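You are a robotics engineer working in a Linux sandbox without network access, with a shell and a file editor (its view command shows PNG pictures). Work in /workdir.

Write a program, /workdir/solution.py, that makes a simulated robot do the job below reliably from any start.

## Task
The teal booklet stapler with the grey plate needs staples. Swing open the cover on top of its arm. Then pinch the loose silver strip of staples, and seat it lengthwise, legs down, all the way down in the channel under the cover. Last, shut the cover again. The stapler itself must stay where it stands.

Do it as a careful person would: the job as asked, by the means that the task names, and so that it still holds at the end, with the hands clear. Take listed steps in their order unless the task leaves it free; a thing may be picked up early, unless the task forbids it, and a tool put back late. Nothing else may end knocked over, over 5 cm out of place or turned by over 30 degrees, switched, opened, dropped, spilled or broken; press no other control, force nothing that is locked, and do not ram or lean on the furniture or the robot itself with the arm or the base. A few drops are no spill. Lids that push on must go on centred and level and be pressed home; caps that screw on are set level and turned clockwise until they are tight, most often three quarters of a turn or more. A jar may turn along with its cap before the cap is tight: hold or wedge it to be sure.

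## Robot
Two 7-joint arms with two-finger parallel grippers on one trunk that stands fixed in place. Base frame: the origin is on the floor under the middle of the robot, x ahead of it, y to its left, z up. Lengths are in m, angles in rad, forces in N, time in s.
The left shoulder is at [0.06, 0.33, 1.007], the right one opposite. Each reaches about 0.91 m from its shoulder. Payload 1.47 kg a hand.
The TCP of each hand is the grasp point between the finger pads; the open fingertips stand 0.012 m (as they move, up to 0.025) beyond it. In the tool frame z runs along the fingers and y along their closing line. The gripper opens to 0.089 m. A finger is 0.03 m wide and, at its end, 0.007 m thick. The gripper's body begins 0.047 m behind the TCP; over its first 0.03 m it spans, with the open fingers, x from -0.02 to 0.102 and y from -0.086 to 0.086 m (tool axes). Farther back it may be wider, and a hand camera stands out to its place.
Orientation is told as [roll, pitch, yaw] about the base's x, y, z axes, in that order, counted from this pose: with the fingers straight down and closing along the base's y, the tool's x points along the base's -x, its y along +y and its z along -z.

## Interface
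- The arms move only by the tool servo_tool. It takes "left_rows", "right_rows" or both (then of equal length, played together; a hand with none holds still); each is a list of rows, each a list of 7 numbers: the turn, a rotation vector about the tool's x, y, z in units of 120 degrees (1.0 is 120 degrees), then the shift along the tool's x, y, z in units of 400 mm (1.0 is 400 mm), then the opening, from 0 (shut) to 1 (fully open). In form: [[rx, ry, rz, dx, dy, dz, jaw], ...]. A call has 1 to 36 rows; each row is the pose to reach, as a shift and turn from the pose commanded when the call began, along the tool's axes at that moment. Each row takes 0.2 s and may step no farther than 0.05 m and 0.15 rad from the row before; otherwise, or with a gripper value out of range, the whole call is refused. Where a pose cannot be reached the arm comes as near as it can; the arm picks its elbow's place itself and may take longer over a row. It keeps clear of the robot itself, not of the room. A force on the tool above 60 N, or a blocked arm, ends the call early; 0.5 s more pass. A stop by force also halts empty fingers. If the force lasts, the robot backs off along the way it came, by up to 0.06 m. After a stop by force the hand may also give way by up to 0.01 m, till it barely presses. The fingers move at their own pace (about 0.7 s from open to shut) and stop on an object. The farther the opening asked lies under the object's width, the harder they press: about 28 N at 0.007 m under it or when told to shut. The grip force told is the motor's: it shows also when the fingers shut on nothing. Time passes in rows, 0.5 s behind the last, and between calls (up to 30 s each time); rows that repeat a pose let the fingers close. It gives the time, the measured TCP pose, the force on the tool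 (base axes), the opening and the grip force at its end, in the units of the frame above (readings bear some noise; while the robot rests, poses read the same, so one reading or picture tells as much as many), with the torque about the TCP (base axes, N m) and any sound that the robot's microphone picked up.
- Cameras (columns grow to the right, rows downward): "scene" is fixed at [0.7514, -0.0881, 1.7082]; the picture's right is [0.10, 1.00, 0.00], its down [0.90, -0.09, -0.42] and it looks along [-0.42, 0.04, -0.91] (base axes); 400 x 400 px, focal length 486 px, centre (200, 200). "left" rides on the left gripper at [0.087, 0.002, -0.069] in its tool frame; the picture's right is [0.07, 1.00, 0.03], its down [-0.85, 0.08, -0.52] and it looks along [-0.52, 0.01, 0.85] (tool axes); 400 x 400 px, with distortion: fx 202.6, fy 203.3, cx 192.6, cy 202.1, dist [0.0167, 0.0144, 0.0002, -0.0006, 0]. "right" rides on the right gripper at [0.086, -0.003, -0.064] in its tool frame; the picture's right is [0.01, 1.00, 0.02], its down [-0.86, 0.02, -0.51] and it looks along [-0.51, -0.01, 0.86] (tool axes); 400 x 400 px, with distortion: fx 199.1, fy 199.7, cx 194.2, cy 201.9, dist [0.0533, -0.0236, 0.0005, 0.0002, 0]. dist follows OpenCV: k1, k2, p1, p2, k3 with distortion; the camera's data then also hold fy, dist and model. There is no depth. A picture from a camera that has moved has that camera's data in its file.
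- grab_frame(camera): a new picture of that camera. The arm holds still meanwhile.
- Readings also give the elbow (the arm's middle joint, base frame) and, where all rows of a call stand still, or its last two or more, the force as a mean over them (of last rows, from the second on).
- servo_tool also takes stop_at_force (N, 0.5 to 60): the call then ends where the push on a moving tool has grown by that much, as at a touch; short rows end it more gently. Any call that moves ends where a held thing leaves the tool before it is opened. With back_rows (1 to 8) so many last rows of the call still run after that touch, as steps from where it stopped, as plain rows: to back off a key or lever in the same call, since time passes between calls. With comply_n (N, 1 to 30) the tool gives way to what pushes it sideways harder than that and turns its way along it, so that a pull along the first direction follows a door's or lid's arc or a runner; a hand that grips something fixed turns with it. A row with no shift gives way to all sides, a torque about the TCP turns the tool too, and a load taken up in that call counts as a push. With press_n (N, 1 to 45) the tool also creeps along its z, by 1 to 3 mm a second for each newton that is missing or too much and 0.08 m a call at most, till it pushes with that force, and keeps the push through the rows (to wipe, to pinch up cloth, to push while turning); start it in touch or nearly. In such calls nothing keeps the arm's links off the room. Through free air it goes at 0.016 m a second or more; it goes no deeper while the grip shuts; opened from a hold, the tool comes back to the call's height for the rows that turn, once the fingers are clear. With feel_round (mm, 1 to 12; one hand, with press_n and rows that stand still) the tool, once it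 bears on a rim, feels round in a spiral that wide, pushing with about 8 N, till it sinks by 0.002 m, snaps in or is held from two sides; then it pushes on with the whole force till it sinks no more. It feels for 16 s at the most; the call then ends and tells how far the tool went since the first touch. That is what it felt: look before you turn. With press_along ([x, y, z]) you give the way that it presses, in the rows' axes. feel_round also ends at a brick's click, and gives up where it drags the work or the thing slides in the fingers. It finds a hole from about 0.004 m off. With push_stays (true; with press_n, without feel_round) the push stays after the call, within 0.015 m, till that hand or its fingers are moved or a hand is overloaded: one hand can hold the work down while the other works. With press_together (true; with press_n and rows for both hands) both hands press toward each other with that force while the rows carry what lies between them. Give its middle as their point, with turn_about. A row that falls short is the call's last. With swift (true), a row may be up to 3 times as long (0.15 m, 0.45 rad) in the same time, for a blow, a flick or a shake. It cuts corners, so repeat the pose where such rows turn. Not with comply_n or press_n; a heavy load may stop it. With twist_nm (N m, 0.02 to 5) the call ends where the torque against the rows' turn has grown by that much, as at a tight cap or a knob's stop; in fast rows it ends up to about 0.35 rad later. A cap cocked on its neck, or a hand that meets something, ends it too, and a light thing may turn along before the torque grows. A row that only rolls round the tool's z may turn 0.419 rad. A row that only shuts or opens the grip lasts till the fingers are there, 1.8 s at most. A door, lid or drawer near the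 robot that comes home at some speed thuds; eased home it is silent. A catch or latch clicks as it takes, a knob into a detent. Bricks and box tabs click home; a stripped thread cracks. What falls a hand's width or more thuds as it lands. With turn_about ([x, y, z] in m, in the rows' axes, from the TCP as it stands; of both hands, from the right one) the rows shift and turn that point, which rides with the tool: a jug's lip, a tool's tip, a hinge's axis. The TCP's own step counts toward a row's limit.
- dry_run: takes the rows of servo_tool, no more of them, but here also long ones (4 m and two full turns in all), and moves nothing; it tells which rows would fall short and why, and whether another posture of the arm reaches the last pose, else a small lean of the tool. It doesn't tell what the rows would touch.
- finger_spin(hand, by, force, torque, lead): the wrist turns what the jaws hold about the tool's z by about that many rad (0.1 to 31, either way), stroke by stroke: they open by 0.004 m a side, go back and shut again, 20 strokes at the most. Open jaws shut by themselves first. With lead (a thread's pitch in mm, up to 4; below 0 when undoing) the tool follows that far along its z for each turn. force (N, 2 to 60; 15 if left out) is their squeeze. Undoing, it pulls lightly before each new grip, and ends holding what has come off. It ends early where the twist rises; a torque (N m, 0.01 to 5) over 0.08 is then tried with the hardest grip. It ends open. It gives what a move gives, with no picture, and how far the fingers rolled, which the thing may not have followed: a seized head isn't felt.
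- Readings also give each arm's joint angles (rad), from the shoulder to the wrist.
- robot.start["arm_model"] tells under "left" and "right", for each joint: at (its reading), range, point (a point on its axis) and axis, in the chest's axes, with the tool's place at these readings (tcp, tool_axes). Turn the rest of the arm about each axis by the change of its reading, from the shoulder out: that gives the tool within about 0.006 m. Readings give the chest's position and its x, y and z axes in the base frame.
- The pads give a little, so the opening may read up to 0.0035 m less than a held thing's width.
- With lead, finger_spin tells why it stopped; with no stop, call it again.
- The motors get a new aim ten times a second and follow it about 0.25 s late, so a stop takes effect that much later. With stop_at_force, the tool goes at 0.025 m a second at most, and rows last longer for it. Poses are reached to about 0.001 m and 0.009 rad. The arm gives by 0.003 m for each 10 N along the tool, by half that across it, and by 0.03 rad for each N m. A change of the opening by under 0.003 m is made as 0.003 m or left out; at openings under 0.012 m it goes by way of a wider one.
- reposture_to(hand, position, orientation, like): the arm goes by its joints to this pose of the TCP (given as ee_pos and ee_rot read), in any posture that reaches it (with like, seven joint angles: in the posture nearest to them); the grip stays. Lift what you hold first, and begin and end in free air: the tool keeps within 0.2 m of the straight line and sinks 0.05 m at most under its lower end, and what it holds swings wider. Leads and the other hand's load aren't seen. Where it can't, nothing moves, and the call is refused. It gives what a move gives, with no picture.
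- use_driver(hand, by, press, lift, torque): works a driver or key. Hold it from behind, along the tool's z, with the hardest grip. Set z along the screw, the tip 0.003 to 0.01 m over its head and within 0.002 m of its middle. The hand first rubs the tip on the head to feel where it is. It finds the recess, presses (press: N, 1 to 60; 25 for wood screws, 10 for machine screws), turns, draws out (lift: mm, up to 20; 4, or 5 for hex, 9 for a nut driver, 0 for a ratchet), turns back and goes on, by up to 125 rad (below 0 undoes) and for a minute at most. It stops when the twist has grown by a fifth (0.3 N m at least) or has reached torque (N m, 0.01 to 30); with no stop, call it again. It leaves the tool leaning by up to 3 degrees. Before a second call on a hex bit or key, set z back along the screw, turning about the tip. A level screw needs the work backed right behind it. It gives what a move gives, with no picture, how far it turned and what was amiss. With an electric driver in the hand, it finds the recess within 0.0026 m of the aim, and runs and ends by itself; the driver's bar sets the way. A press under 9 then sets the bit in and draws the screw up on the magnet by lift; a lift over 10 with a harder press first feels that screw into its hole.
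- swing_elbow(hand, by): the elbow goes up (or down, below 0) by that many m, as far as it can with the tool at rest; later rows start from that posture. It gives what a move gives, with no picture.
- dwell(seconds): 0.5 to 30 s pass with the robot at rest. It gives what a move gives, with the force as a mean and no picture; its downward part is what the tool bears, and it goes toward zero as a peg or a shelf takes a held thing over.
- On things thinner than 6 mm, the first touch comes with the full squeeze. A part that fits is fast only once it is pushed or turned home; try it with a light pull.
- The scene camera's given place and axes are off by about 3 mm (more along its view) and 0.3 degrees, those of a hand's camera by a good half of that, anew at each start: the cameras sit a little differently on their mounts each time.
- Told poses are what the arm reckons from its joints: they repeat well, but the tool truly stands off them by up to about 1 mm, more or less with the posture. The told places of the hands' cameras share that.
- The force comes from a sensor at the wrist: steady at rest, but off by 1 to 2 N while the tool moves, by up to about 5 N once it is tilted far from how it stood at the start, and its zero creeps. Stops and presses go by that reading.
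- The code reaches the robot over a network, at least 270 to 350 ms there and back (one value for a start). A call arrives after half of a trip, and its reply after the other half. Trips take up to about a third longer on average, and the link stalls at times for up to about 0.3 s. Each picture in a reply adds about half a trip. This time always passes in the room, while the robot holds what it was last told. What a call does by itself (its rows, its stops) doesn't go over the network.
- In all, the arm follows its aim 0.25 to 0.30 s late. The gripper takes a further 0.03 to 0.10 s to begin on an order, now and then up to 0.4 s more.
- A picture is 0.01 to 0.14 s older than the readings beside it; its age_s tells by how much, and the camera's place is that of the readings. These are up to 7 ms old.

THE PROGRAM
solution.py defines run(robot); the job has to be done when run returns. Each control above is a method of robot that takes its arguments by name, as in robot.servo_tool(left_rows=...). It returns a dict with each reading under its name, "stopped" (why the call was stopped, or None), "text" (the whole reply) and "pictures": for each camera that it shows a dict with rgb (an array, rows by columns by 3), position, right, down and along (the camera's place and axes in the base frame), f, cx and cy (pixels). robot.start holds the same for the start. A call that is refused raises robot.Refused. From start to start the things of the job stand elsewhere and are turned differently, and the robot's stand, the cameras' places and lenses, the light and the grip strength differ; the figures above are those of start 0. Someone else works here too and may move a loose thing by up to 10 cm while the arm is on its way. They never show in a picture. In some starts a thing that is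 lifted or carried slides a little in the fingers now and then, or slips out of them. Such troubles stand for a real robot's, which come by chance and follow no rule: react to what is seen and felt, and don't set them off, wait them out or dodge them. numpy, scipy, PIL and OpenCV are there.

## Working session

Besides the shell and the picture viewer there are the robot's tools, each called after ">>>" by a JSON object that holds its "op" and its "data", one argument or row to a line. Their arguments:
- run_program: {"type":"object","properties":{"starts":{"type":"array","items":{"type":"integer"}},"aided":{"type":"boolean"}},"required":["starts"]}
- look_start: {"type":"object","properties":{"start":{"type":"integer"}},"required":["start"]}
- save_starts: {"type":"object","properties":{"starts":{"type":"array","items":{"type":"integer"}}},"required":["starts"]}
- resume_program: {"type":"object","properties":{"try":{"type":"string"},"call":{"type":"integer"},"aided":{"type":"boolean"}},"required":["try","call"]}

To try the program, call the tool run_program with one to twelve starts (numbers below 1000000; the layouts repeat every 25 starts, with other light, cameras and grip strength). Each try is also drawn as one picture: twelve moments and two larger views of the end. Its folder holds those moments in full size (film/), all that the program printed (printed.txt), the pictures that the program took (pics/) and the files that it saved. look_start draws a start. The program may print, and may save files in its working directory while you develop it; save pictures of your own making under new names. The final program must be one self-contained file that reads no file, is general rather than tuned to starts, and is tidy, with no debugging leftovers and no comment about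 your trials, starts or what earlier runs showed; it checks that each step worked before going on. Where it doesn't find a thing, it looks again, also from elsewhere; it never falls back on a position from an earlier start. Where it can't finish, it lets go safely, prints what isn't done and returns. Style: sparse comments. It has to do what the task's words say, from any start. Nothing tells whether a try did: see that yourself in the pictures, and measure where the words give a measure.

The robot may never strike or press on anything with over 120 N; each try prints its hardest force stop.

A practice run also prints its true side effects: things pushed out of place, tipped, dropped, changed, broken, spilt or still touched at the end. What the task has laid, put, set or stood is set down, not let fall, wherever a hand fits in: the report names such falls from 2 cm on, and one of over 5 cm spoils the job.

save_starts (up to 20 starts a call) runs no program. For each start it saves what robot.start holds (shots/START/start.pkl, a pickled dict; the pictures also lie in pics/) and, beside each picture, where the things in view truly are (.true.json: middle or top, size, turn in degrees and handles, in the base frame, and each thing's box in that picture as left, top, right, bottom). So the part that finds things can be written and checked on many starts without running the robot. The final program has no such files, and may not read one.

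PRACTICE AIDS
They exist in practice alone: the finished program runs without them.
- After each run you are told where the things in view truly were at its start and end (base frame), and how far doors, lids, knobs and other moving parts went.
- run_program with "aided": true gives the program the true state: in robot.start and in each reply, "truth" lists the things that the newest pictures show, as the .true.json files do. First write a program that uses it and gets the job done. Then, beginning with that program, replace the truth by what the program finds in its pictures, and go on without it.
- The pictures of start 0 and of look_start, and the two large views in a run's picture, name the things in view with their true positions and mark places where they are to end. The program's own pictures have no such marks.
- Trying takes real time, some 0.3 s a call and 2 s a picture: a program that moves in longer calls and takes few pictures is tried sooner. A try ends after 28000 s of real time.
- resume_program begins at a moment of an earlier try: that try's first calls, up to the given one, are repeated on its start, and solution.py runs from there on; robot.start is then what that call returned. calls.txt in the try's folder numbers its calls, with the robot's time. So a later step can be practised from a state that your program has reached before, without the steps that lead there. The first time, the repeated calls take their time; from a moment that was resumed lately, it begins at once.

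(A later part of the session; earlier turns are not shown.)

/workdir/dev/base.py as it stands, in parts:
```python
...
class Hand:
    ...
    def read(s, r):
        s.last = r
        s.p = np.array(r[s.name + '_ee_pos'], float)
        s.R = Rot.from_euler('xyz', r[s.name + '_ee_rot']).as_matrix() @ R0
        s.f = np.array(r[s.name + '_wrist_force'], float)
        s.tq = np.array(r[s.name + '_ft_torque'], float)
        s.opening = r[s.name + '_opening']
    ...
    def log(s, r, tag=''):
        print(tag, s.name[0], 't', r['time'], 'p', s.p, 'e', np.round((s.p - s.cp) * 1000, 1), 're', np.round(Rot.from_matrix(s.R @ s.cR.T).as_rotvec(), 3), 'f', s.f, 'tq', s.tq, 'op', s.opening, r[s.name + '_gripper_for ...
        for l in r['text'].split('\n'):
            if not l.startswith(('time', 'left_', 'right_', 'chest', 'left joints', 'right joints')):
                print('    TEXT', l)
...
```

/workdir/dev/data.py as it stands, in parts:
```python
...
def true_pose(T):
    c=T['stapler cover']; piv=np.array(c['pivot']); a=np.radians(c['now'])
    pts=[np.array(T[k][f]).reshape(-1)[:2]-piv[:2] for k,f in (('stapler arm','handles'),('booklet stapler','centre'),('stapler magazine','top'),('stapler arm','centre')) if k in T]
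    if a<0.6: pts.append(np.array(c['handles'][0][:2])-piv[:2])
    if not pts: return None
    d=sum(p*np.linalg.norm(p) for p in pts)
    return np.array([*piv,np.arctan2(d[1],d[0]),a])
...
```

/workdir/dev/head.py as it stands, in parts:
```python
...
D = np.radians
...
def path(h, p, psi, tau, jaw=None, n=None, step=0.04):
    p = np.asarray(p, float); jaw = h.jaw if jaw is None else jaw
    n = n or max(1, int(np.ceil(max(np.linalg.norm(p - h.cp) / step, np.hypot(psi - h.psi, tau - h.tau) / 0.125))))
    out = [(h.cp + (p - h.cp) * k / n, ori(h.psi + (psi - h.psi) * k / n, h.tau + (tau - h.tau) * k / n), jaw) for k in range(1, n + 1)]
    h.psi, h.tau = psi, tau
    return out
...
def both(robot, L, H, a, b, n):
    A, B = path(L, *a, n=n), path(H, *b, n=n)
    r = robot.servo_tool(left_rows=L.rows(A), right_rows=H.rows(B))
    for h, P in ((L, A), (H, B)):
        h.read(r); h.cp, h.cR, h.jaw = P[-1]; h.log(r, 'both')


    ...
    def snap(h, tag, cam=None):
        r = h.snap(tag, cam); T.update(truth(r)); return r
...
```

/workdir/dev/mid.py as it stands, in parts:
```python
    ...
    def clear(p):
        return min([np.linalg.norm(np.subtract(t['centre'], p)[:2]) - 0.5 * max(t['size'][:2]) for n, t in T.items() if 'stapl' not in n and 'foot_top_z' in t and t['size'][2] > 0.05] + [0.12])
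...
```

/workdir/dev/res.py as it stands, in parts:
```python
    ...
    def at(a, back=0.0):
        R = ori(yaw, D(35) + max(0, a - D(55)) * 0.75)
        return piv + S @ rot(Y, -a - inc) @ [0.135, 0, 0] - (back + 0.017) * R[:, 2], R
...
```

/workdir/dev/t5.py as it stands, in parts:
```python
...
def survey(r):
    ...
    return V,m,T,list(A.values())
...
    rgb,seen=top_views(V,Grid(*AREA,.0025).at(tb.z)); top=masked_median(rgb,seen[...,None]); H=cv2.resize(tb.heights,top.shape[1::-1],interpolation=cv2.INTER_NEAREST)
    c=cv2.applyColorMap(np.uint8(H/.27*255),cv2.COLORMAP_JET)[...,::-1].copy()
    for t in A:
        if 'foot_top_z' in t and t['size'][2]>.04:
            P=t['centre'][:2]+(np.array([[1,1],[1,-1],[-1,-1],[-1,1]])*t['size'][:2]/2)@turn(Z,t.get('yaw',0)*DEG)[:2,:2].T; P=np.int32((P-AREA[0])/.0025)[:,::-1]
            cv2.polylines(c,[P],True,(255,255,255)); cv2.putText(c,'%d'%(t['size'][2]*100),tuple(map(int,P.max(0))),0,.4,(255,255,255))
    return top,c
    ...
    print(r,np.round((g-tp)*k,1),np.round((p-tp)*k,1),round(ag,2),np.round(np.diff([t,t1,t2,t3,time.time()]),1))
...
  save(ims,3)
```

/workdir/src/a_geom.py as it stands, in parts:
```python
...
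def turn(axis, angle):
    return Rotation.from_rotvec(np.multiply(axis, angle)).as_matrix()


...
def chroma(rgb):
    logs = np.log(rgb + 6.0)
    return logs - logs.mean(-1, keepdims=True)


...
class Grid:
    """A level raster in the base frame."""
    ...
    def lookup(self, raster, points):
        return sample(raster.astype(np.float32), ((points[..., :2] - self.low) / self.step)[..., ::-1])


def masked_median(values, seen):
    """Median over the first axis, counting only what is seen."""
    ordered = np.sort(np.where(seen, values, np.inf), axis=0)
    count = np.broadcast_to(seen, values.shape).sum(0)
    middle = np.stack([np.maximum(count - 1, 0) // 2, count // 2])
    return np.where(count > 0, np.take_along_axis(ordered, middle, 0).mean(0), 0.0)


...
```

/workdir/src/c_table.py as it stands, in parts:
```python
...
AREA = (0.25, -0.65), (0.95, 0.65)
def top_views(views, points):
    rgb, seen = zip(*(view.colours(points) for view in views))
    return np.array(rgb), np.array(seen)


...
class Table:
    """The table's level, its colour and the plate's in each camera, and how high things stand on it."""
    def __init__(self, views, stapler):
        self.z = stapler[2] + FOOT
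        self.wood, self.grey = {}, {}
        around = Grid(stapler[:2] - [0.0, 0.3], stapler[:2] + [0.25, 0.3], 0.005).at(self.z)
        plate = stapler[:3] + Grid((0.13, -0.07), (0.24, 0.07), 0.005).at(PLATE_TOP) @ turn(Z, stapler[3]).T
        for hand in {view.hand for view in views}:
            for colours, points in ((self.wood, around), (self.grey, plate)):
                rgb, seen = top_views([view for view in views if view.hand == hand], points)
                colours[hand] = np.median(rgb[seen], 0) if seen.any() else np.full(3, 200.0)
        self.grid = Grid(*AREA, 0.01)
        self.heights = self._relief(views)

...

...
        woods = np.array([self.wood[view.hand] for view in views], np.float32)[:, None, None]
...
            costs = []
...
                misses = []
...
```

View /workdir/dev/m.png

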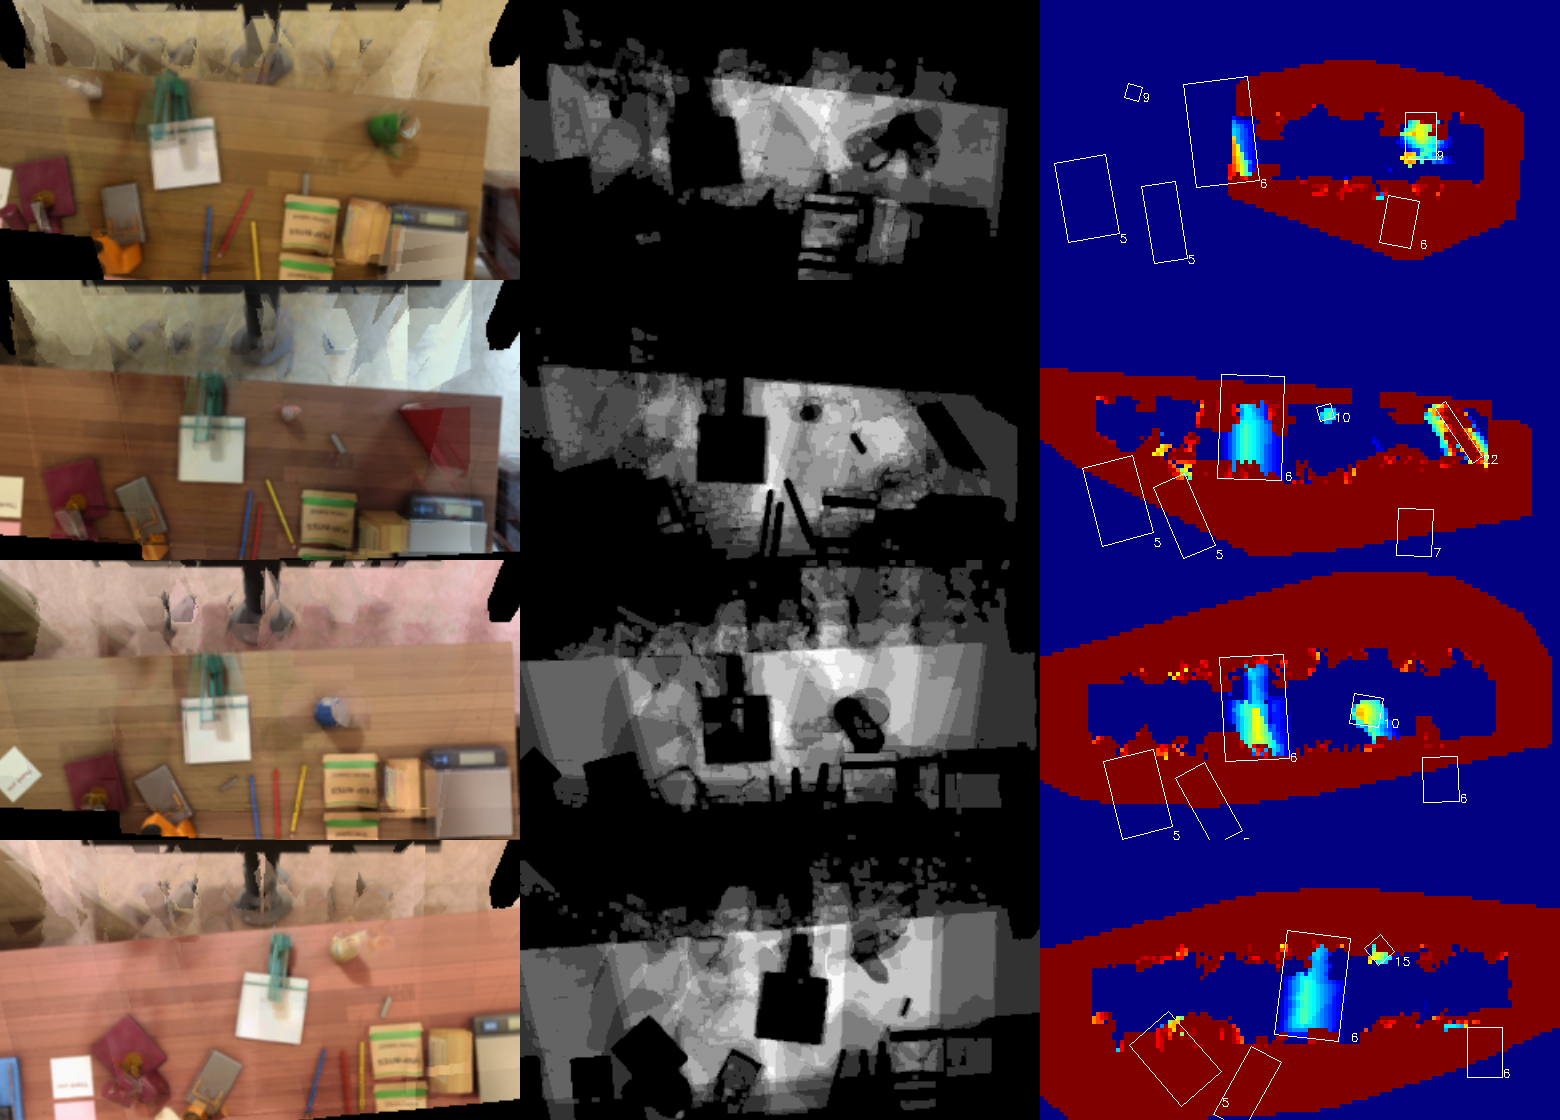

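```bash
cd /workdir && python3 - <<'E'
s=open('src/c_table.py').read()
a=s.index('    def _carve(self')
s=s[:a]+'''    def _relief(self, views):
        """Stereo between the pictures; a spot counts where two of them find it raised."""
        plan = Grid(np.subtract(AREA[0], 0.1), np.add(AREA[1], 0.1), 0.005)
        rgb, seen = top_views(views, plan.at(self.z))
        woods = np.array([self.wood[view.hand] for view in views], np.float32)[:, None, None]
        looks = 2 * (chroma(rgb) - chroma(woods)) + np.log((rgb + 20) / (woods + 20))
        looks = np.where(seen[..., None], looks, 9).astype(np.float32)
        levels = np.r_[-self.z, -0.55, -0.35, -0.2, -0.1, np.arange(0, 0.285, 0.01)]
        support = np.zeros((len(levels), *self.grid.xy.shape[:2]), int)
        for own, view in enumerate(views):
            near = np.argsort([np.linalg.norm(other.origin - view.origin) for other in views])[1:6]
            costs = []
            for level in levels:
                misses = []
                for other in near:
                    shrink, theirs = 1 - level / (np.array([view.origin[2], views[other].origin[2]]) - self.z)
                    eye, their_eye = ((v.origin[:2] - plan.low)[::-1] / plan.step for v in (view, views[other]))
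                    warp = np.c_[np.eye(2) * shrink, eye * (1 - shrink) - their_eye * (1 - theirs)] / theirs
                    moved = cv2.warpAffine(looks[other], warp, seen.shape[:0:-1], borderValue=(-9, -9, -9),
                                           flags=cv2.INTER_LINEAR | cv2.WARP_INVERSE_MAP)
                    miss = cv2.transform(cv2.absdiff(moved, looks[own]), np.full((1, 3), 1 / 3))
                    misses.append(cv2.blur(np.minimum(miss, 0.6), (7, 7)))
                costs.append(np.sort(misses, 0)[:3].mean(0))
            costs = np.array(costs)
            best = costs.argmin(0)
            lower = np.take_along_axis(np.minimum.accumulate(costs), np.maximum(best // 2 + 2, 5)[None], 0)[0]
            raised = (costs.min(0) < 0.75 * lower - 0.02) & (costs.min(0) < 0.3)
            shrink = 1 - levels[best[raised], None] / (view.origin[2] - self.z)
            xy = view.origin[:2] + (plan.xy[raised] - view.origin[:2]) * shrink
            cells = np.c_[best[raised], (xy - self.grid.low) / self.grid.step]
            counts = np.histogramdd(cells, [np.arange(n + 1) - 0.5 for n in support.shape])[0]
            support += ndimage.uniform_filter(counts, 3) * 27 > 5.5
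        return ((support > 1) * np.maximum(levels, 0)[:, None, None]).max(0)
'''
s=s.replace('self._carve(views)','self._relief(views)')
open('src/c_table.py','w').write(s)
s=open('dev/t5.py').read()
s=s.replace("def hm(tb,A):\n    top=tb.dbg[2].lookup(tb.dbg[1],Grid(*AREA,.0025).xy);","def hm(tb,A,V):\n    rgb,seen=top_views(V,Grid(*AREA,.0025).at(tb.z)); top=masked_median(rgb,seen[...,None]);")
s=s.replace("a,c=hm(tb,A); ims+=[a,tb.dbg[2].lookup(tb.dbg[0].sum(0),Grid(*AREA,.0025).xy)*25,c]","a,c=hm(tb,A,V); ims+=[np.where((c==c[0,0]).all(-1,keepdims=True),a*.5,c)]")
open('dev/t5.py','w').write(s)
E
cd dev && python3 t5.py ../runs/010_*
```

```text
010_start21 [-2.5 -0.9  4.   1.3 -2.4] [ 0.1  0.5 -0.1 -0.1 -0.3] 0.8 [1.  0.7 1.  2.7]
010_start4 [-2.  -2.   5.   1.9  0. ] [-0.5  0.5  0.   0.1 -0.1] 0.82 [1.  0.6 1.1 2.8]
010_start7 [-2.6 -0.5  6.   0.9  0. ] [-0.4  1.3  0.   0.  -0.1] 0.84 [1.  0.6 1.  2.5]
010_start9 [ 2.5  4.9  6.  -1.   0. ] [1.  0.1 0.4 0.1 0.3] 0.79 [1.  0.6 1.  2.6]
```

View /workdir/dev/m.png

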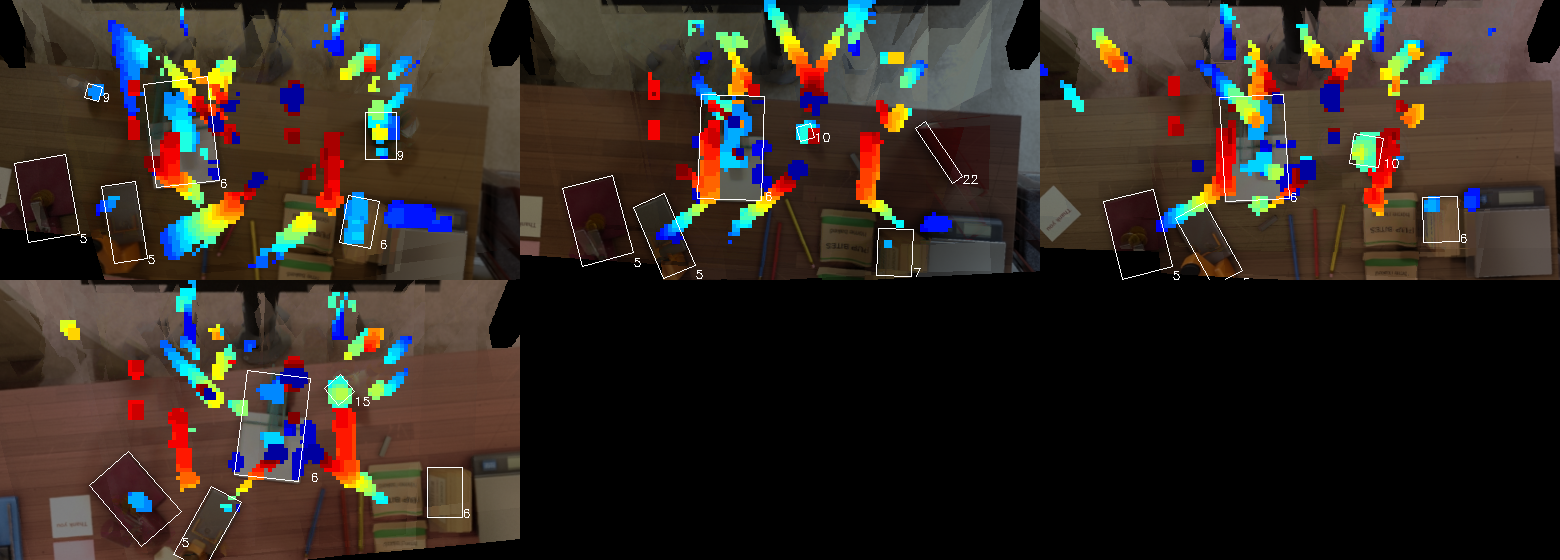

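```bash
cd /workdir && cat > dev/ex29.py <<'E'

def run(robot):
    L, H = Hand(robot, 'left'), Hand(robot, 'right')
    Hand.log = lambda s, r, tag='': print(r['text'][:200]) if r['stopped'] or 'out of reach' in r['text'] else None
    L.psi, H.psi, L.tau, H.tau = -np.pi, np.pi, 0, 0
    both(robot, L, H, ([0.40, 0.21, 1.17], -np.pi, 0), ([0.40, -0.21, 1.17], np.pi, 0), 7)
    both(robot, L, H, ([0.42, 0.35, 1.18], 0, D(30)), ([0.42, -0.07, 1.18], 0, D(30)), 24)
    k = 0
    for i, x in enumerate((0.42, 0.52, 0.62)):
        for y in (0.35, 0.21, 0.07)[::1 - 2 * (i % 2)]:
            both(robot, L, H, ([x, y, 1.18], 0, D(30)), ([x, y - 0.42, 1.18], 0, D(30)), 4)
            L.snap('svl%02d' % k); H.snap('svr%02d' % k); k += 1
    both(robot, L, H, ([0.3, 0.6, 1.25], D(90), D(10)), ([0.3, -0.6, 1.25], -D(90), D(10)), 16)
E
cat dev/base.py dev/head.py dev/ex29.py > solution.py
```

```text
(no output)
```

>>> {"op": "run_program", "data": {
  "starts": [100,101,102,104,106,108,109,111,112,114,117,121],
  "aided": true
}}

```text
start 100: the program ran to its end; ended at 41 s after 30 calls; force stops 0; side effects: none; picture: runs/052_start100/film.png
truly, at the start (base frame, m): stapler cover middle [0.576, -0.078, 0.885], turned to 16.0 degrees (shut 0.0, open 100.0); strip of staples middle [0.545, 0.081, 0.804], turned 35.0 degrees; stapler magazine top [0.594, -0.078, 0.848], turned 91.0 degrees
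truly, at the end (base frame, m): stapler cover middle [0.576, -0.078, 0.885], turned to 16.0 degrees (shut 0.0, open 100.0); strip of staples middle [0.545, 0.081, 0.804], turned 35.0 degrees; stapler magazine top [0.594, -0.078, 0.848], turned 91.0 degrees
truly, parts that move: stapler cover turns from 0 (shut) to 100 (open) degrees: 16 at the start, 16 to 16 on the way, 16 at the end; stapler arm turns from 0 (shut) to 11 (open) degrees: -0 at the start, -0 to -0 on the way, -0 at the end; embosser lever turns from 0 (shut) to 20 (open) degrees: -0 at the start, -0 to -0 on the way, -0 at the end; postal scale tare button slides from 0 (shut) to 2 (open) mm: -0 at the start, -0 to -0 on the way, -0 at the end; tag punch lever turns from 0 (shut) to 22 (open) degrees: -0 at the start, -0 to -0 on the way, -0 at the end

start 101: the program ran to its end; ended at 42 s after 30 calls; force stops 0; side effects: none; picture: runs/052_start101/film.png
truly, at the start (base frame, m): stapler cover middle [0.515, -0.012, 0.879], turned to 15.4 degrees (shut 0.0, open 100.0); strip of staples middle [0.581, 0.221, 0.798], turned -114.0 degrees; stapler magazine top [0.532, -0.012, 0.843], turned 91.0 degrees; book middle [0.581, -0.261, 0.897], turned 30.0 degrees; stapler arm middle [0.532, -0.012, 0.842], turned to -0.0 degrees (shut 0.0, open 11.0)
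truly, at the end (base frame, m): stapler cover middle [0.515, -0.012, 0.879], turned to 15.4 degrees (shut 0.0, open 100.0); strip of staples middle [0.581, 0.221, 0.798], turned -114.0 degrees; stapler magazine top [0.532, -0.012, 0.843], turned 91.0 degrees
truly, parts that move: stapler cover turns from 0 (shut) to 100 (open) degrees: 15.4 at the start, 15.4 to 15.4 on the way, 15.4 at the end; stapler arm turns from 0 (shut) to 11 (open) degrees: -0 at the start, -0 to -0 on the way, -0 at the end; embosser lever turns from 0 (shut) to 20 (open) degrees: -0 at the start, -0 to -0 on the way, -0 at the end; postal scale tare button slides from 0 (shut) to 2 (open) mm: -0 at the start, -0 to -0 on the way, -0 at the end; tag punch lever turns from 0 (shut) to 22 (open) degrees: -0 at the start, -0 to -0 on the way, -0 at the end

start 102: the program ran to its end; ended at 44 s after 30 calls; force stops 0; side effects: none; picture: runs/052_start102/film.png
truly, at the start (base frame, m): stapler cover middle [0.574, -0.035, 0.883], turned to 17.4 degrees (shut 0.0, open 100.0); strip of staples middle [0.562, 0.23, 0.8], turned -40.0 degrees; stapler magazine top [0.592, -0.032, 0.844], turned 98.0 degrees; stapler arm middle [0.592, -0.032, 0.843], turned to -0.0 degrees (shut 0.0, open 11.0)
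truly, at the end (base frame, m): stapler cover middle [0.574, -0.035, 0.883], turned to 17.4 degrees (shut 0.0, open 100.0); strip of staples middle [0.562, 0.23, 0.8], turned -40.0 degrees; stapler magazine top [0.592, -0.032, 0.844], turned 98.0 degrees
truly, parts that move: stapler cover turns from 0 (shut) to 100 (open) degrees: 17.4 at the start, 17.4 to 17.4 on the way, 17.4 at the end; stapler arm turns from 0 (shut) to 11 (open) degrees: -0 at the start, -0 to -0 on the way, -0 at the end; postal scale tare button slides from 0 (shut) to 2 (open) mm: -0 at the start, -0 to -0 on the way, -0 at the end; tag punch lever turns from 0 (shut) to 22 (open) degrees: -0 at the start, -0 to -0 on the way, -0 at the end; embosser lever turns from 0 (shut) to 20 (open) degrees: -0 at the start, -0 to -0 on the way, -0 at the end

start 104: the program ran to its end; ended at 45 s after 30 calls; force stops 0; side effects: none; picture: runs/052_start104/film.png
truly, at the start (base frame, m): stapler cover middle [0.579, -0.121, 0.873], turned to -0.0 degrees (shut 0.0, open 100.0); strip of staples middle [0.656, 0.19, 0.812], turned -148.0 degrees; stapler magazine top [0.588, -0.121, 0.857], turned 88.0 degrees; stapler arm middle [0.588, -0.121, 0.856], turned to -0.0 degrees (shut 0.0, open 11.0); bottle of craft paint middle [0.582, 0.064, 0.86], turned 105.0 degrees
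truly, at the end (base frame, m): stapler cover middle [0.579, -0.121, 0.873], turned to -0.0 degrees (shut 0.0, open 100.0); strip of staples middle [0.656, 0.19, 0.812], turned -148.0 degrees; stapler magazine top [0.588, -0.121, 0.857], turned 88.0 degrees
truly, parts that move: stapler cover turns from 0 (shut) to 100 (open) degrees: -0 at the start, -0 to -0 on the way, -0 at the end; stapler arm turns from 0 (shut) to 11 (open) degrees: -0 at the start, -0 to -0 on the way, -0 at the end; embosser lever turns from 0 (shut) to 20 (open) degrees: -0 at the start, -0 to -0 on the way, -0 at the end; postal scale tare button slides from 0 (shut) to 2 (open) mm: -0 at the start, -0 to -0 on the way, -0 at the end; tag punch lever turns from 0 (shut) to 22 (open) degrees: -0 at the start, -0 to -0 on the way, -0 at the end

start 106: the program ran to its end; ended at 42 s after 30 calls; force stops 0; side effects: none; picture: runs/052_start106/film.png
truly, at the start (base frame, m): stapler cover middle [0.551, -0.179, 0.856], turned to -0.0 degrees (shut 0.0, open 100.0); strip of staples middle [0.502, 0.11, 0.794], turned -130.0 degrees; stapler magazine top [0.56, -0.182, 0.839], turned 72.0 degrees; stapler arm middle [0.56, -0.182, 0.838], turned to -0.0 degrees (shut 0.0, open 11.0)
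truly, at the end (base frame, m): stapler cover middle [0.551, -0.179, 0.856], turned to -0.0 degrees (shut 0.0, open 100.0); strip of staples middle [0.502, 0.11, 0.794], turned -130.0 degrees; stapler magazine top [0.56, -0.182, 0.839], turned 72.0 degrees
truly, parts that move: stapler cover turns from 0 (shut) to 100 (open) degrees: -0 at the start, -0 to -0 on the way, -0 at the end; stapler arm turns from 0 (shut) to 11 (open) degrees: -0 at the start, -0 to -0 on the way, -0 at the end; embosser lever turns from 0 (shut) to 20 (open) degrees: -0 at the start, -0 to -0 on the way, -0 at the end; postal scale tare button slides from 0 (shut) to 2 (open) mm: -0 at the start, -0 to -0 on the way, -0 at the end; tag punch lever turns from 0 (shut) to 22 (open) degrees: -0 at the start, -0 to -0 on the way, -0 at the end

start 108: the program ran to its end; ended at 39 s after 30 calls; force stops 0; side effects: none; picture: runs/052_start108/film.png
truly, at the start (base frame, m): stapler cover middle [0.572, -0.095, 0.878], turned to 11.0 degrees (shut 0.0, open 100.0); strip of staples middle [0.603, 0.076, 0.803], turned 66.0 degrees; stapler magazine top [0.586, -0.091, 0.847], turned 105.0 degrees; book middle [0.528, -0.359, 0.909], turned 126.0 degrees; stapler arm middle [0.586, -0.091, 0.847], turned to -0.0 degrees (shut 0.0, open 11.0); pot of basil middle [0.538, 0.32, 0.925], turned -57.0 degrees
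truly, at the end (base frame, m): stapler cover middle [0.572, -0.095, 0.878], turned to 11.0 degrees (shut 0.0, open 100.0); strip of staples middle [0.603, 0.076, 0.803], turned 66.0 degrees; stapler magazine top [0.586, -0.091, 0.847], turned 105.0 degrees
truly, parts that move: stapler cover turns from 0 (shut) to 100 (open) degrees: 11 at the start, 11 to 11 on the way, 11 at the end; stapler arm turns from 0 (shut) to 11 (open) degrees: -0 at the start, -0 to -0 on the way, -0 at the end; embosser lever turns from 0 (shut) to 20 (open) degrees: -0 at the start, -0 to -0 on the way, -0 at the end; postal scale tare button slides from 0 (shut) to 2 (open) mm: -0 at the start, -0 to -0 on the way, -0 at the end; tag punch lever turns from 0 (shut) to 22 (open) degrees: -0 at the start, -0 to -0 on the way, -0 at the end

start 109: the program ran to its end; ended at 39 s after 30 calls; force stops 0; side effects: none; picture: runs/052_start109/film.png
truly, at the start (base frame, m): stapler cover middle [0.575, 0.037, 0.868], turned to -0.0 degrees (shut 0.0, open 100.0); strip of staples middle [0.664, 0.309, 0.807], turned -22.0 degrees; stapler magazine top [0.585, 0.035, 0.851], turned 83.0 degrees; bottle of hardener middle [0.525, 0.199, 0.883], turned -50.0 degrees; stapler arm middle [0.585, 0.035, 0.851], turned to -0.0 degrees (shut 0.0, open 11.0)
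truly, at the end (base frame, m): stapler cover middle [0.575, 0.037, 0.868], turned to -0.0 degrees (shut 0.0, open 100.0); strip of staples middle [0.664, 0.309, 0.807], turned -22.0 degrees; stapler magazine top [0.585, 0.035, 0.851], turned 83.0 degrees
truly, parts that move: stapler cover turns from 0 (shut) to 100 (open) degrees: -0 at the start, -0 to -0 on the way, -0 at the end; stapler arm turns from 0 (shut) to 11 (open) degrees: -0 at the start, -0 to -0 on the way, -0 at the end; embosser lever turns from 0 (shut) to 20 (open) degrees: -0 at the start, -0 to -0 on the way, -0 at the end; postal scale tare button slides from 0 (shut) to 2 (open) mm: -0 at the start, -0 to -0 on the way, -0 at the end; tag punch lever turns from 0 (shut) to 22 (open) degrees: -0 at the start, -0 to -0 on the way, -0 at the end

start 111: the program ran to its end; ended at 44 s after 30 calls; force stops 0; side effects: none; picture: runs/052_start111/film.png
truly, at the start (base frame, m): stapler cover middle [0.58, -0.014, 0.864], turned to -0.0 degrees (shut 0.0, open 100.0); strip of staples middle [0.526, 0.299, 0.803], turned -11.0 degrees; stapler magazine top [0.589, -0.011, 0.848], turned 110.0 degrees; stapler arm middle [0.589, -0.011, 0.847], turned to -0.0 degrees (shut 0.0, open 11.0); book middle [0.575, 0.491, 0.922], turned -62.0 degrees
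truly, at the end (base frame, m): stapler cover middle [0.58, -0.014, 0.864], turned to -0.0 degrees (shut 0.0, open 100.0); strip of staples middle [0.526, 0.299, 0.803], turned -11.0 degrees; stapler magazine top [0.589, -0.011, 0.848], turned 110.0 degrees; book middle [0.575, 0.491, 0.922], turned -62.0 degrees
truly, parts that move: stapler cover turns from 0 (shut) to 100 (open) degrees: -0 at the start, -0 to -0 on the way, -0 at the end; stapler arm turns from 0 (shut) to 11 (open) degrees: -0 at the start, -0 to -0 on the way, -0 at the end; postal scale tare button slides from 0 (shut) to 2 (open) mm: -0 at the start, -0 to -0 on the way, -0 at the end; tag punch lever turns from 0 (shut) to 22 (open) degrees: -0 at the start, -0 to -0 on the way, -0 at the end; embosser lever turns from 0 (shut) to 20 (open) degrees: -0 at the start, -0 to -0 on the way, -0 at the end

start 112: the program ran to its end; ended at 39 s after 30 calls; force stops 0; side effects: none; picture: runs/052_start112/film.png
truly, at the start (base frame, m): stapler cover middle [0.519, -0.014, 0.88], turned to 11.3 degrees (shut 0.0, open 100.0); strip of staples middle [0.728, -0.127, 0.804], turned -99.0 degrees; stapler magazine top [0.533, -0.019, 0.848], turned 69.0 degrees; stapler arm middle [0.533, -0.019, 0.848], turned to -0.0 degrees (shut 0.0, open 11.0); booklet stapler middle [0.562, -0.03, 0.832], turned 69.0 degrees
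truly, at the end (base frame, m): stapler cover middle [0.519, -0.014, 0.88], turned to 11.3 degrees (shut 0.0, open 100.0); strip of staples middle [0.728, -0.127, 0.804], turned -99.0 degrees; stapler magazine top [0.533, -0.019, 0.848], turned 69.0 degrees
truly, parts that move: stapler cover turns from 0 (shut) to 100 (open) degrees: 11.3 at the start, 11.3 to 11.3 on the way, 11.3 at the end; stapler arm turns from 0 (shut) to 11 (open) degrees: -0 at the start, -0 to -0 on the way, -0 at the end; embosser lever turns from 0 (shut) to 20 (open) degrees: -0 at the start, -0 to -0 on the way, -0 at the end; tag punch lever turns from 0 (shut) to 22 (open) degrees: -0 at the start, -0 to -0 on the way, -0 at the end; postal scale tare button slides from 0 (shut) to 2 (open) mm: -0 at the start, -0 to -0 on the way, -0 at the end

start 114: the program ran to its end; ended at 44 s after 30 calls; force stops 0; side effects: none; picture: runs/052_start114/film.png
truly, at the start (base frame, m): stapler cover middle [0.601, 0.011, 0.873], turned to 7.0 degrees (shut 0.0, open 100.0); strip of staples middle [0.663, 0.183, 0.802], turned 8.0 degrees; stapler magazine top [0.613, 0.012, 0.847], turned 93.0 degrees; book middle [0.543, 0.391, 0.914], turned -86.0 degrees; bottle of craft paint middle [0.572, -0.195, 0.846], turned 79.0 degrees; stapler arm middle [0.613, 0.012, 0.846], turned to -0.0 degrees (shut 0.0, open 11.0)
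truly, at the end (base frame, m): stapler cover middle [0.601, 0.011, 0.873], turned to 7.0 degrees (shut 0.0, open 100.0); strip of staples middle [0.663, 0.183, 0.802], turned 8.0 degrees; stapler magazine top [0.613, 0.012, 0.847], turned 93.0 degrees
truly, parts that move: stapler cover turns from 0 (shut) to 100 (open) degrees: 7 at the start, 7 to 7 on the way, 7 at the end; stapler arm turns from 0 (shut) to 11 (open) degrees: -0 at the start, -0 to -0 on the way, -0 at the end; tag punch lever turns from 0 (shut) to 22 (open) degrees: -0 at the start, -0 to -0 on the way, -0 at the end; postal scale tare button slides from 0 (shut) to 2 (open) mm: -0 at the start, -0 to -0 on the way, -0 at the end; embosser lever turns from 0 (shut) to 20 (open) degrees: -0 at the start, -0 to -0 on the way, -0 at the end

start 117: the program ran to its end; ended at 40 s after 30 calls; force stops 0; side effects: none; picture: runs/052_start117/film.png
truly, at the start (base frame, m): stapler cover middle [0.572, -0.078, 0.856], turned to -0.0 degrees (shut 0.0, open 100.0); strip of staples middle [0.774, -0.047, 0.795], turned 103.0 degrees; stapler magazine top [0.582, -0.079, 0.84], turned 89.0 degrees; cream cleanser flip lid middle [0.556, 0.211, 1.003], turned to -0.0 degrees (shut 0.0, open 150.0); cream cleanser middle [0.556, 0.211, 0.895], turned -93.0 degrees; stapler arm middle [0.582, -0.079, 0.839], turned to -0.0 degrees (shut 0.0, open 11.0); booklet stapler middle [0.613, -0.079, 0.823], turned 89.0 degrees
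truly, at the end (base frame, m): stapler cover middle [0.572, -0.078, 0.856], turned to -0.0 degrees (shut 0.0, open 100.0); strip of staples middle [0.774, -0.047, 0.795], turned 103.0 degrees; stapler magazine top [0.582, -0.079, 0.84], turned 89.0 degrees
truly, parts that move: stapler cover turns from 0 (shut) to 100 (open) degrees: -0 at the start, -0 to -0 on the way, -0 at the end; cream cleanser flip lid turns from 0 (shut) to 150 (open) degrees: -0 at the start, -0 to -0 on the way, -0 at the end; stapler arm turns from 0 (shut) to 11 (open) degrees: -0 at the start, -0 to -0 on the way, -0 at the end; postal scale tare button slides from 0 (shut) to 2 (open) mm: -0 at the start, -0 to -0 on the way, -0 at the end; tag punch lever turns from 0 (shut) to 22 (open) degrees: -0 at the start, -0 to -0 on the way, -0 at the end; embosser lever turns from 0 (shut) to 20 (open) degrees: -0 at the start, -0 to -0 on the way, -0 at the end

start 121: the program ran to its end; ended at 41 s after 30 calls; force stops 0; side effects: none; picture: runs/052_start121/film.png
truly, at the start (base frame, m): stapler cover middle [0.537, -0.201, 0.876], turned to 8.4 degrees (shut 0.0, open 100.0); strip of staples middle [0.706, 0.11, 0.804], turned 176.0 degrees; stapler magazine top [0.55, -0.2, 0.849], turned 97.0 degrees; stapler arm middle [0.55, -0.2, 0.848], turned to -0.0 degrees (shut 0.0, open 11.0); bottle of craft paint middle [0.481, -0.416, 0.85], turned -106.0 degrees
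truly, at the end (base frame, m): stapler cover middle [0.537, -0.201, 0.876], turned to 8.4 degrees (shut 0.0, open 100.0); strip of staples middle [0.706, 0.11, 0.804], turned 176.0 degrees; stapler magazine top [0.55, -0.2, 0.849], turned 97.0 degrees
truly, parts that move: stapler cover turns from 0 (shut) to 100 (open) degrees: 8.4 at the start, 8.4 to 8.4 on the way, 8.4 at the end; stapler arm turns from 0 (shut) to 11 (open) degrees: -0 at the start, -0 to -0 on the way, -0 at the end; embosser lever turns from 0 (shut) to 20 (open) degrees: -0 at the start, -0 to -0 on the way, -0 at the end; postal scale tare button slides from 0 (shut) to 2 (open) mm: -0 at the start, -0 to -0 on the way, -0 at the end; tag punch lever turns from 0 (shut) to 22 (open) degrees: -0 at the start, -0 to -0 on the way, -0 at the end
```

```bash
cd /workdir && python3 - <<'E'
s=open('src/c_table.py').read()
a=s.index('    def _relief(self')
s=s[:a]+'''    def _relief(self, views):
        """Stereo between the pictures; a spot counts where several of them find it raised."""
        plan = Grid(np.subtract(AREA[0], 0.1), np.add(AREA[1], 0.1), 0.005)
        rgb, seen = top_views(views, plan.at(self.z))
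        woods = np.array([self.wood[view.hand] for view in views], np.float32)[:, None, None]
        looks = 2 * (chroma(rgb) - chroma(woods)) + np.log((rgb + 20) / (woods + 20))
        looks -= 0.6 * ndimage.uniform_filter(looks * seen[..., None], (1, 9, 9, 1))
        looks = np.concatenate([looks, seen[..., None]], -1).astype(np.float32)
        levels = np.r_[-self.z, -0.65, -0.5, -0.35, -0.2, -0.1, np.arange(0, 0.285, 0.01)]
        support = np.zeros((len(levels), *self.grid.xy.shape[:2]), int)
        eyes = np.array([view.origin - [*plan.low, self.z] for view in views])

        def mismatch(own, others, level):
            total, weight = 0.0, 1e-6
            for other in others:
                mine, theirs = 1 - level / eyes[[own, other], 2]
                shift = (eyes[own] * (1 - mine) - eyes[other] * (1 - theirs))[1::-1] / plan.step
                moved = cv2.warpAffine(looks[other], np.c_[np.eye(2) * mine, shift] / theirs, seen.shape[:0:-1],
                                       flags=cv2.INTER_LINEAR | cv2.WARP_INVERSE_MAP)
                both = ((moved[..., 3] > 0.99) & seen[own]).astype(np.float32)
                miss = cv2.transform(cv2.absdiff(moved, looks[own]), np.array([[1, 1, 1, 0]]) / 3)
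                total, weight = total + np.minimum(miss, 0.4) * both, weight + both
            total, weight = cv2.blur(total, (7, 7)), cv2.blur(weight, (7, 7))
            return np.where(weight > 1.7, total / weight, float(level != 0))

        for own, eye in enumerate(eyes):
            others = np.argsort(np.linalg.norm(eyes - eye, axis=1))[1:6]
            costs = np.array([mismatch(own, others, level) for level in levels])
            best = costs.argmin(0)
            raised = seen[own] & (costs.min(0) < np.minimum(P1 * costs[levels <= 0].min(0) - P2, P3))
            xy = eye[:2] + (plan.xy[raised] - plan.low - eye[:2]) * (1 - levels[best[raised], None] / eye[2])
            cells = np.c_[best[raised], (xy + plan.low - self.grid.low) / self.grid.step]
            counts = np.histogramdd(cells, [np.arange(n + 1) - 0.5 for n in support.shape])[0]
            support += ndimage.uniform_filter(counts, 3) * 27 > P4
        return ((support > P5) * np.maximum(levels, 0)[:, None, None]).max(0)
P1,P2,P3,P4,P5=0.7,0.015,0.15,4.5,2
'''
open('src/c_table.py','w').write(s)
E
cd dev && python3 t5.py ../runs/052_*
```

```text
052_start100 [-2.   4.   3.  -0.8 -2. ] [ 1.7  1.6 -1.  -0.3  0.2] 0.82 [1.3 0.7 1.5 2.4]
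052_start101 [ 0.   3.   3.  -0.8 -0.4] [ 0.2 -0.1 -0.1 -0.   0.2] 0.87 [1.4 0.6 1.5 2.5]
052_start102 [0.5 3.1 3.  0.3 0.6] [ 0.1  0.5 -0.8  0.1 -0. ] 0.87 [1.4 0.7 1.6 2.5]
052_start104 [-1.6  8.5  2.  -2.1  0. ] [ 0.4  1.4  0.8  0.  -0.3] 0.84 [1.4 0.7 1.4 2.4]
052_start106 [ 1.   6.3  8.  -1.7  0. ] [ 0.7  1.4  3.   0.1 -0.5] 0.78 [1.3 0.6 1.4 2.4]
052_start108 [-1.2  2.7  3.   0.9 -1. ] [ 0.3  1.4 -0.8 -0.   0.2] 0.83 [1.4 0.6 1.5 2.4]
052_start109 [ 2.5  4.9  1.  -1.   0. ] [ 1.   0.2 -2.4  0.3 -0. ] 0.89 [1.3 0.7 1.5 2.6]
052_start111 [1.  3.7 5.  0.2 0. ] [ 1.   0.7  0.1 -0.1 -0.5] 0.84 [1.3 0.7 1.6 2.4]
052_start112 [-3.  -0.7  2.   0.8 -2.3] [ 0.4  0.5 -2.5  0.3  0.5] 0.78 [1.3 0.7 1.5 2.4]
052_start114 [ 3.4 -3.5  6.   1.2 -3. ] [ 2.5  1.   0.4 -0.1 -0.1] 0.81 [1.4 0.6 1.5 2.4]
052_start117 [0.  2.  6.  1.1 0. ] [ 0.1  2.9  1.4  0.  -0.2] 0.83 [1.3 0.7 1.7 2.5]
052_start121 [ 2.5 -0.9  4.   1.3 -0.4] [ 1.8  0.7  1.6 -0.1  0.4] 0.83 [1.4 0.7 1.4 2.4]
```

View /workdir/dev/m.png

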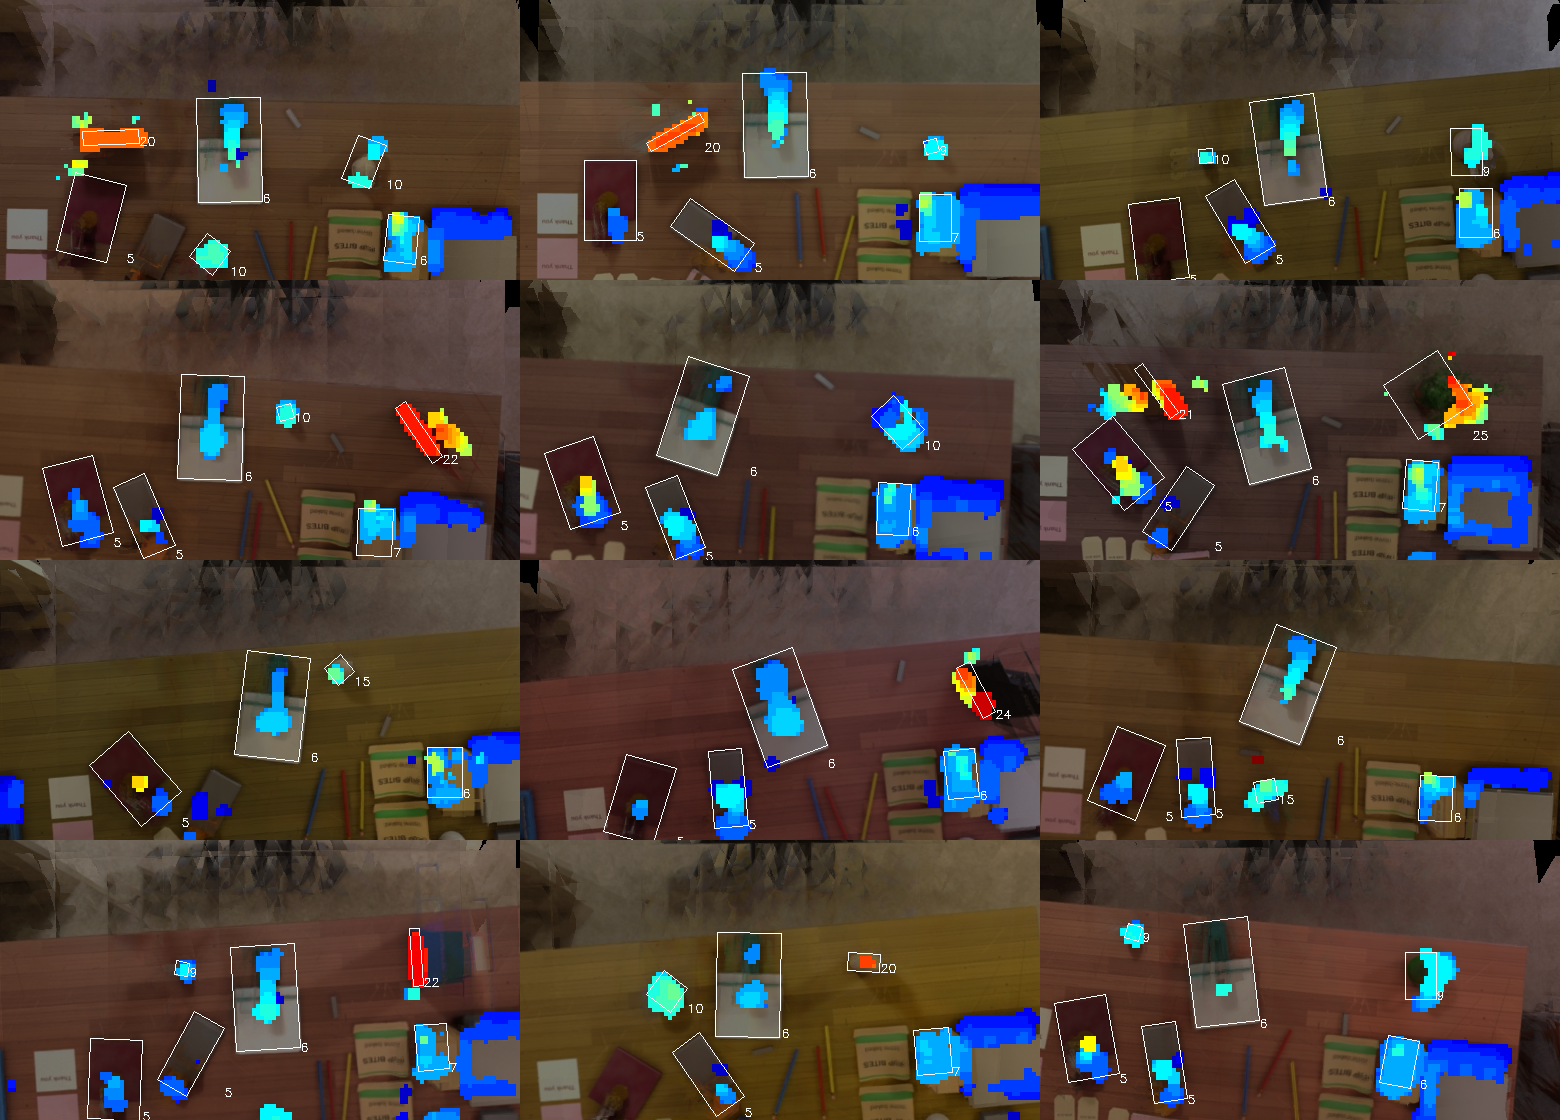

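```bash
cd /workdir/dev && cat > t6.py <<'E'
from t5 import *
import data
S=[]
for r in sorted(glob.glob('../runs/052_*')):
    V,m,T,A=survey(os.path.basename(r)); 
    for v in V: v.rgb=v.rgb.astype(np.uint8); v.clear=v.clear.astype(np.uint8)
    S.append((r,V,true_pose(T),A))
for P in [(0.7,0.015,0.15,4.5,2),(0.75,0.012,0.25,4.5,2),(0.82,0.012,0.25,4.5,2),(0.75,0.012,0.25,4.5,1),(0.82,0.012,0.25,2.5,2),(0.9,0.012,0.25,3.5,3)]:
    data.P1,data.P2,data.P3,data.P4,data.P5=P; rec=[];ph=[]
    for r,V0,tp,A in S:
        V=[copy.copy(v) for v in V0]
        for v in V: v.rgb=v.rgb.astype(np.float32); v.clear=v.clear.astype(np.float32)
        tb=Table(V,tp); H=tb.heights; near=np.zeros(H.shape,bool); Hd=ndimage.maximum_filter(H,5)
        for t in A:
            if 'foot_top_z' not in t or t['size'][2]<.03: continue
            q=abs((tb.grid.xy-t['centre'][:2])@turn(Z,t.get('yaw',0)*DEG)[:2,:2]); s=np.array(t['size'][:2])/2
            near|=(q<s+.045).all(-1); ins=((q/s)**2).sum(-1)<1
            if t['size'][2]>.08 and ins.any() and t['centre'][0]<.8: rec.append(np.mean(Hd[ins]>t['size'][2]-.03))
        ph.append(int(((H>.05)&~near&(tb.grid.xy[...,0]<.8)&(abs(tb.grid.xy[...,1]-.05)<.38)).sum()))
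    print(P,np.round(np.mean(rec),2),np.round(sorted(rec)[:7],1),ph)
E
python3 t6.py
```

```text
(0.7, 0.015, 0.15, 4.5, 2) 0.9 [0.  0.6 0.8 0.9 0.9 0.9 1. ] [4, 11, 0, 0, 0, 12, 0, 0, 6, 0, 0, 1]
(0.75, 0.012, 0.25, 4.5, 2) 0.97 [0.5 1.  1.  1.  1.  1.  1. ] [14, 30, 1, 0, 0, 25, 0, 10, 6, 0, 0, 3]
(0.82, 0.012, 0.25, 4.5, 2) 0.98 [0.7 1.  1.  1.  1.  1.  1. ] [28, 58, 13, 1, 12, 41, 0, 21, 13, 5, 4, 4]
(0.75, 0.012, 0.25, 4.5, 1) 0.98 [0.6 1.  1.  1.  1.  1.  1. ] [50, 119, 16, 14, 20, 57, 39, 63, 40, 23, 67, 12]
(0.82, 0.012, 0.25, 2.5, 2) 0.98 [0.7 1.  1.  1.  1.  1.  1. ] [36, 72, 16, 3, 14, 53, 7, 42, 16, 9, 14, 10]
(0.9, 0.012, 0.25, 3.5, 3) 0.95 [0.4 0.6 1.  1.  1.  1.  1. ] [16, 53, 6, 0, 0, 40, 0, 18, 6, 5, 5, 5]
```

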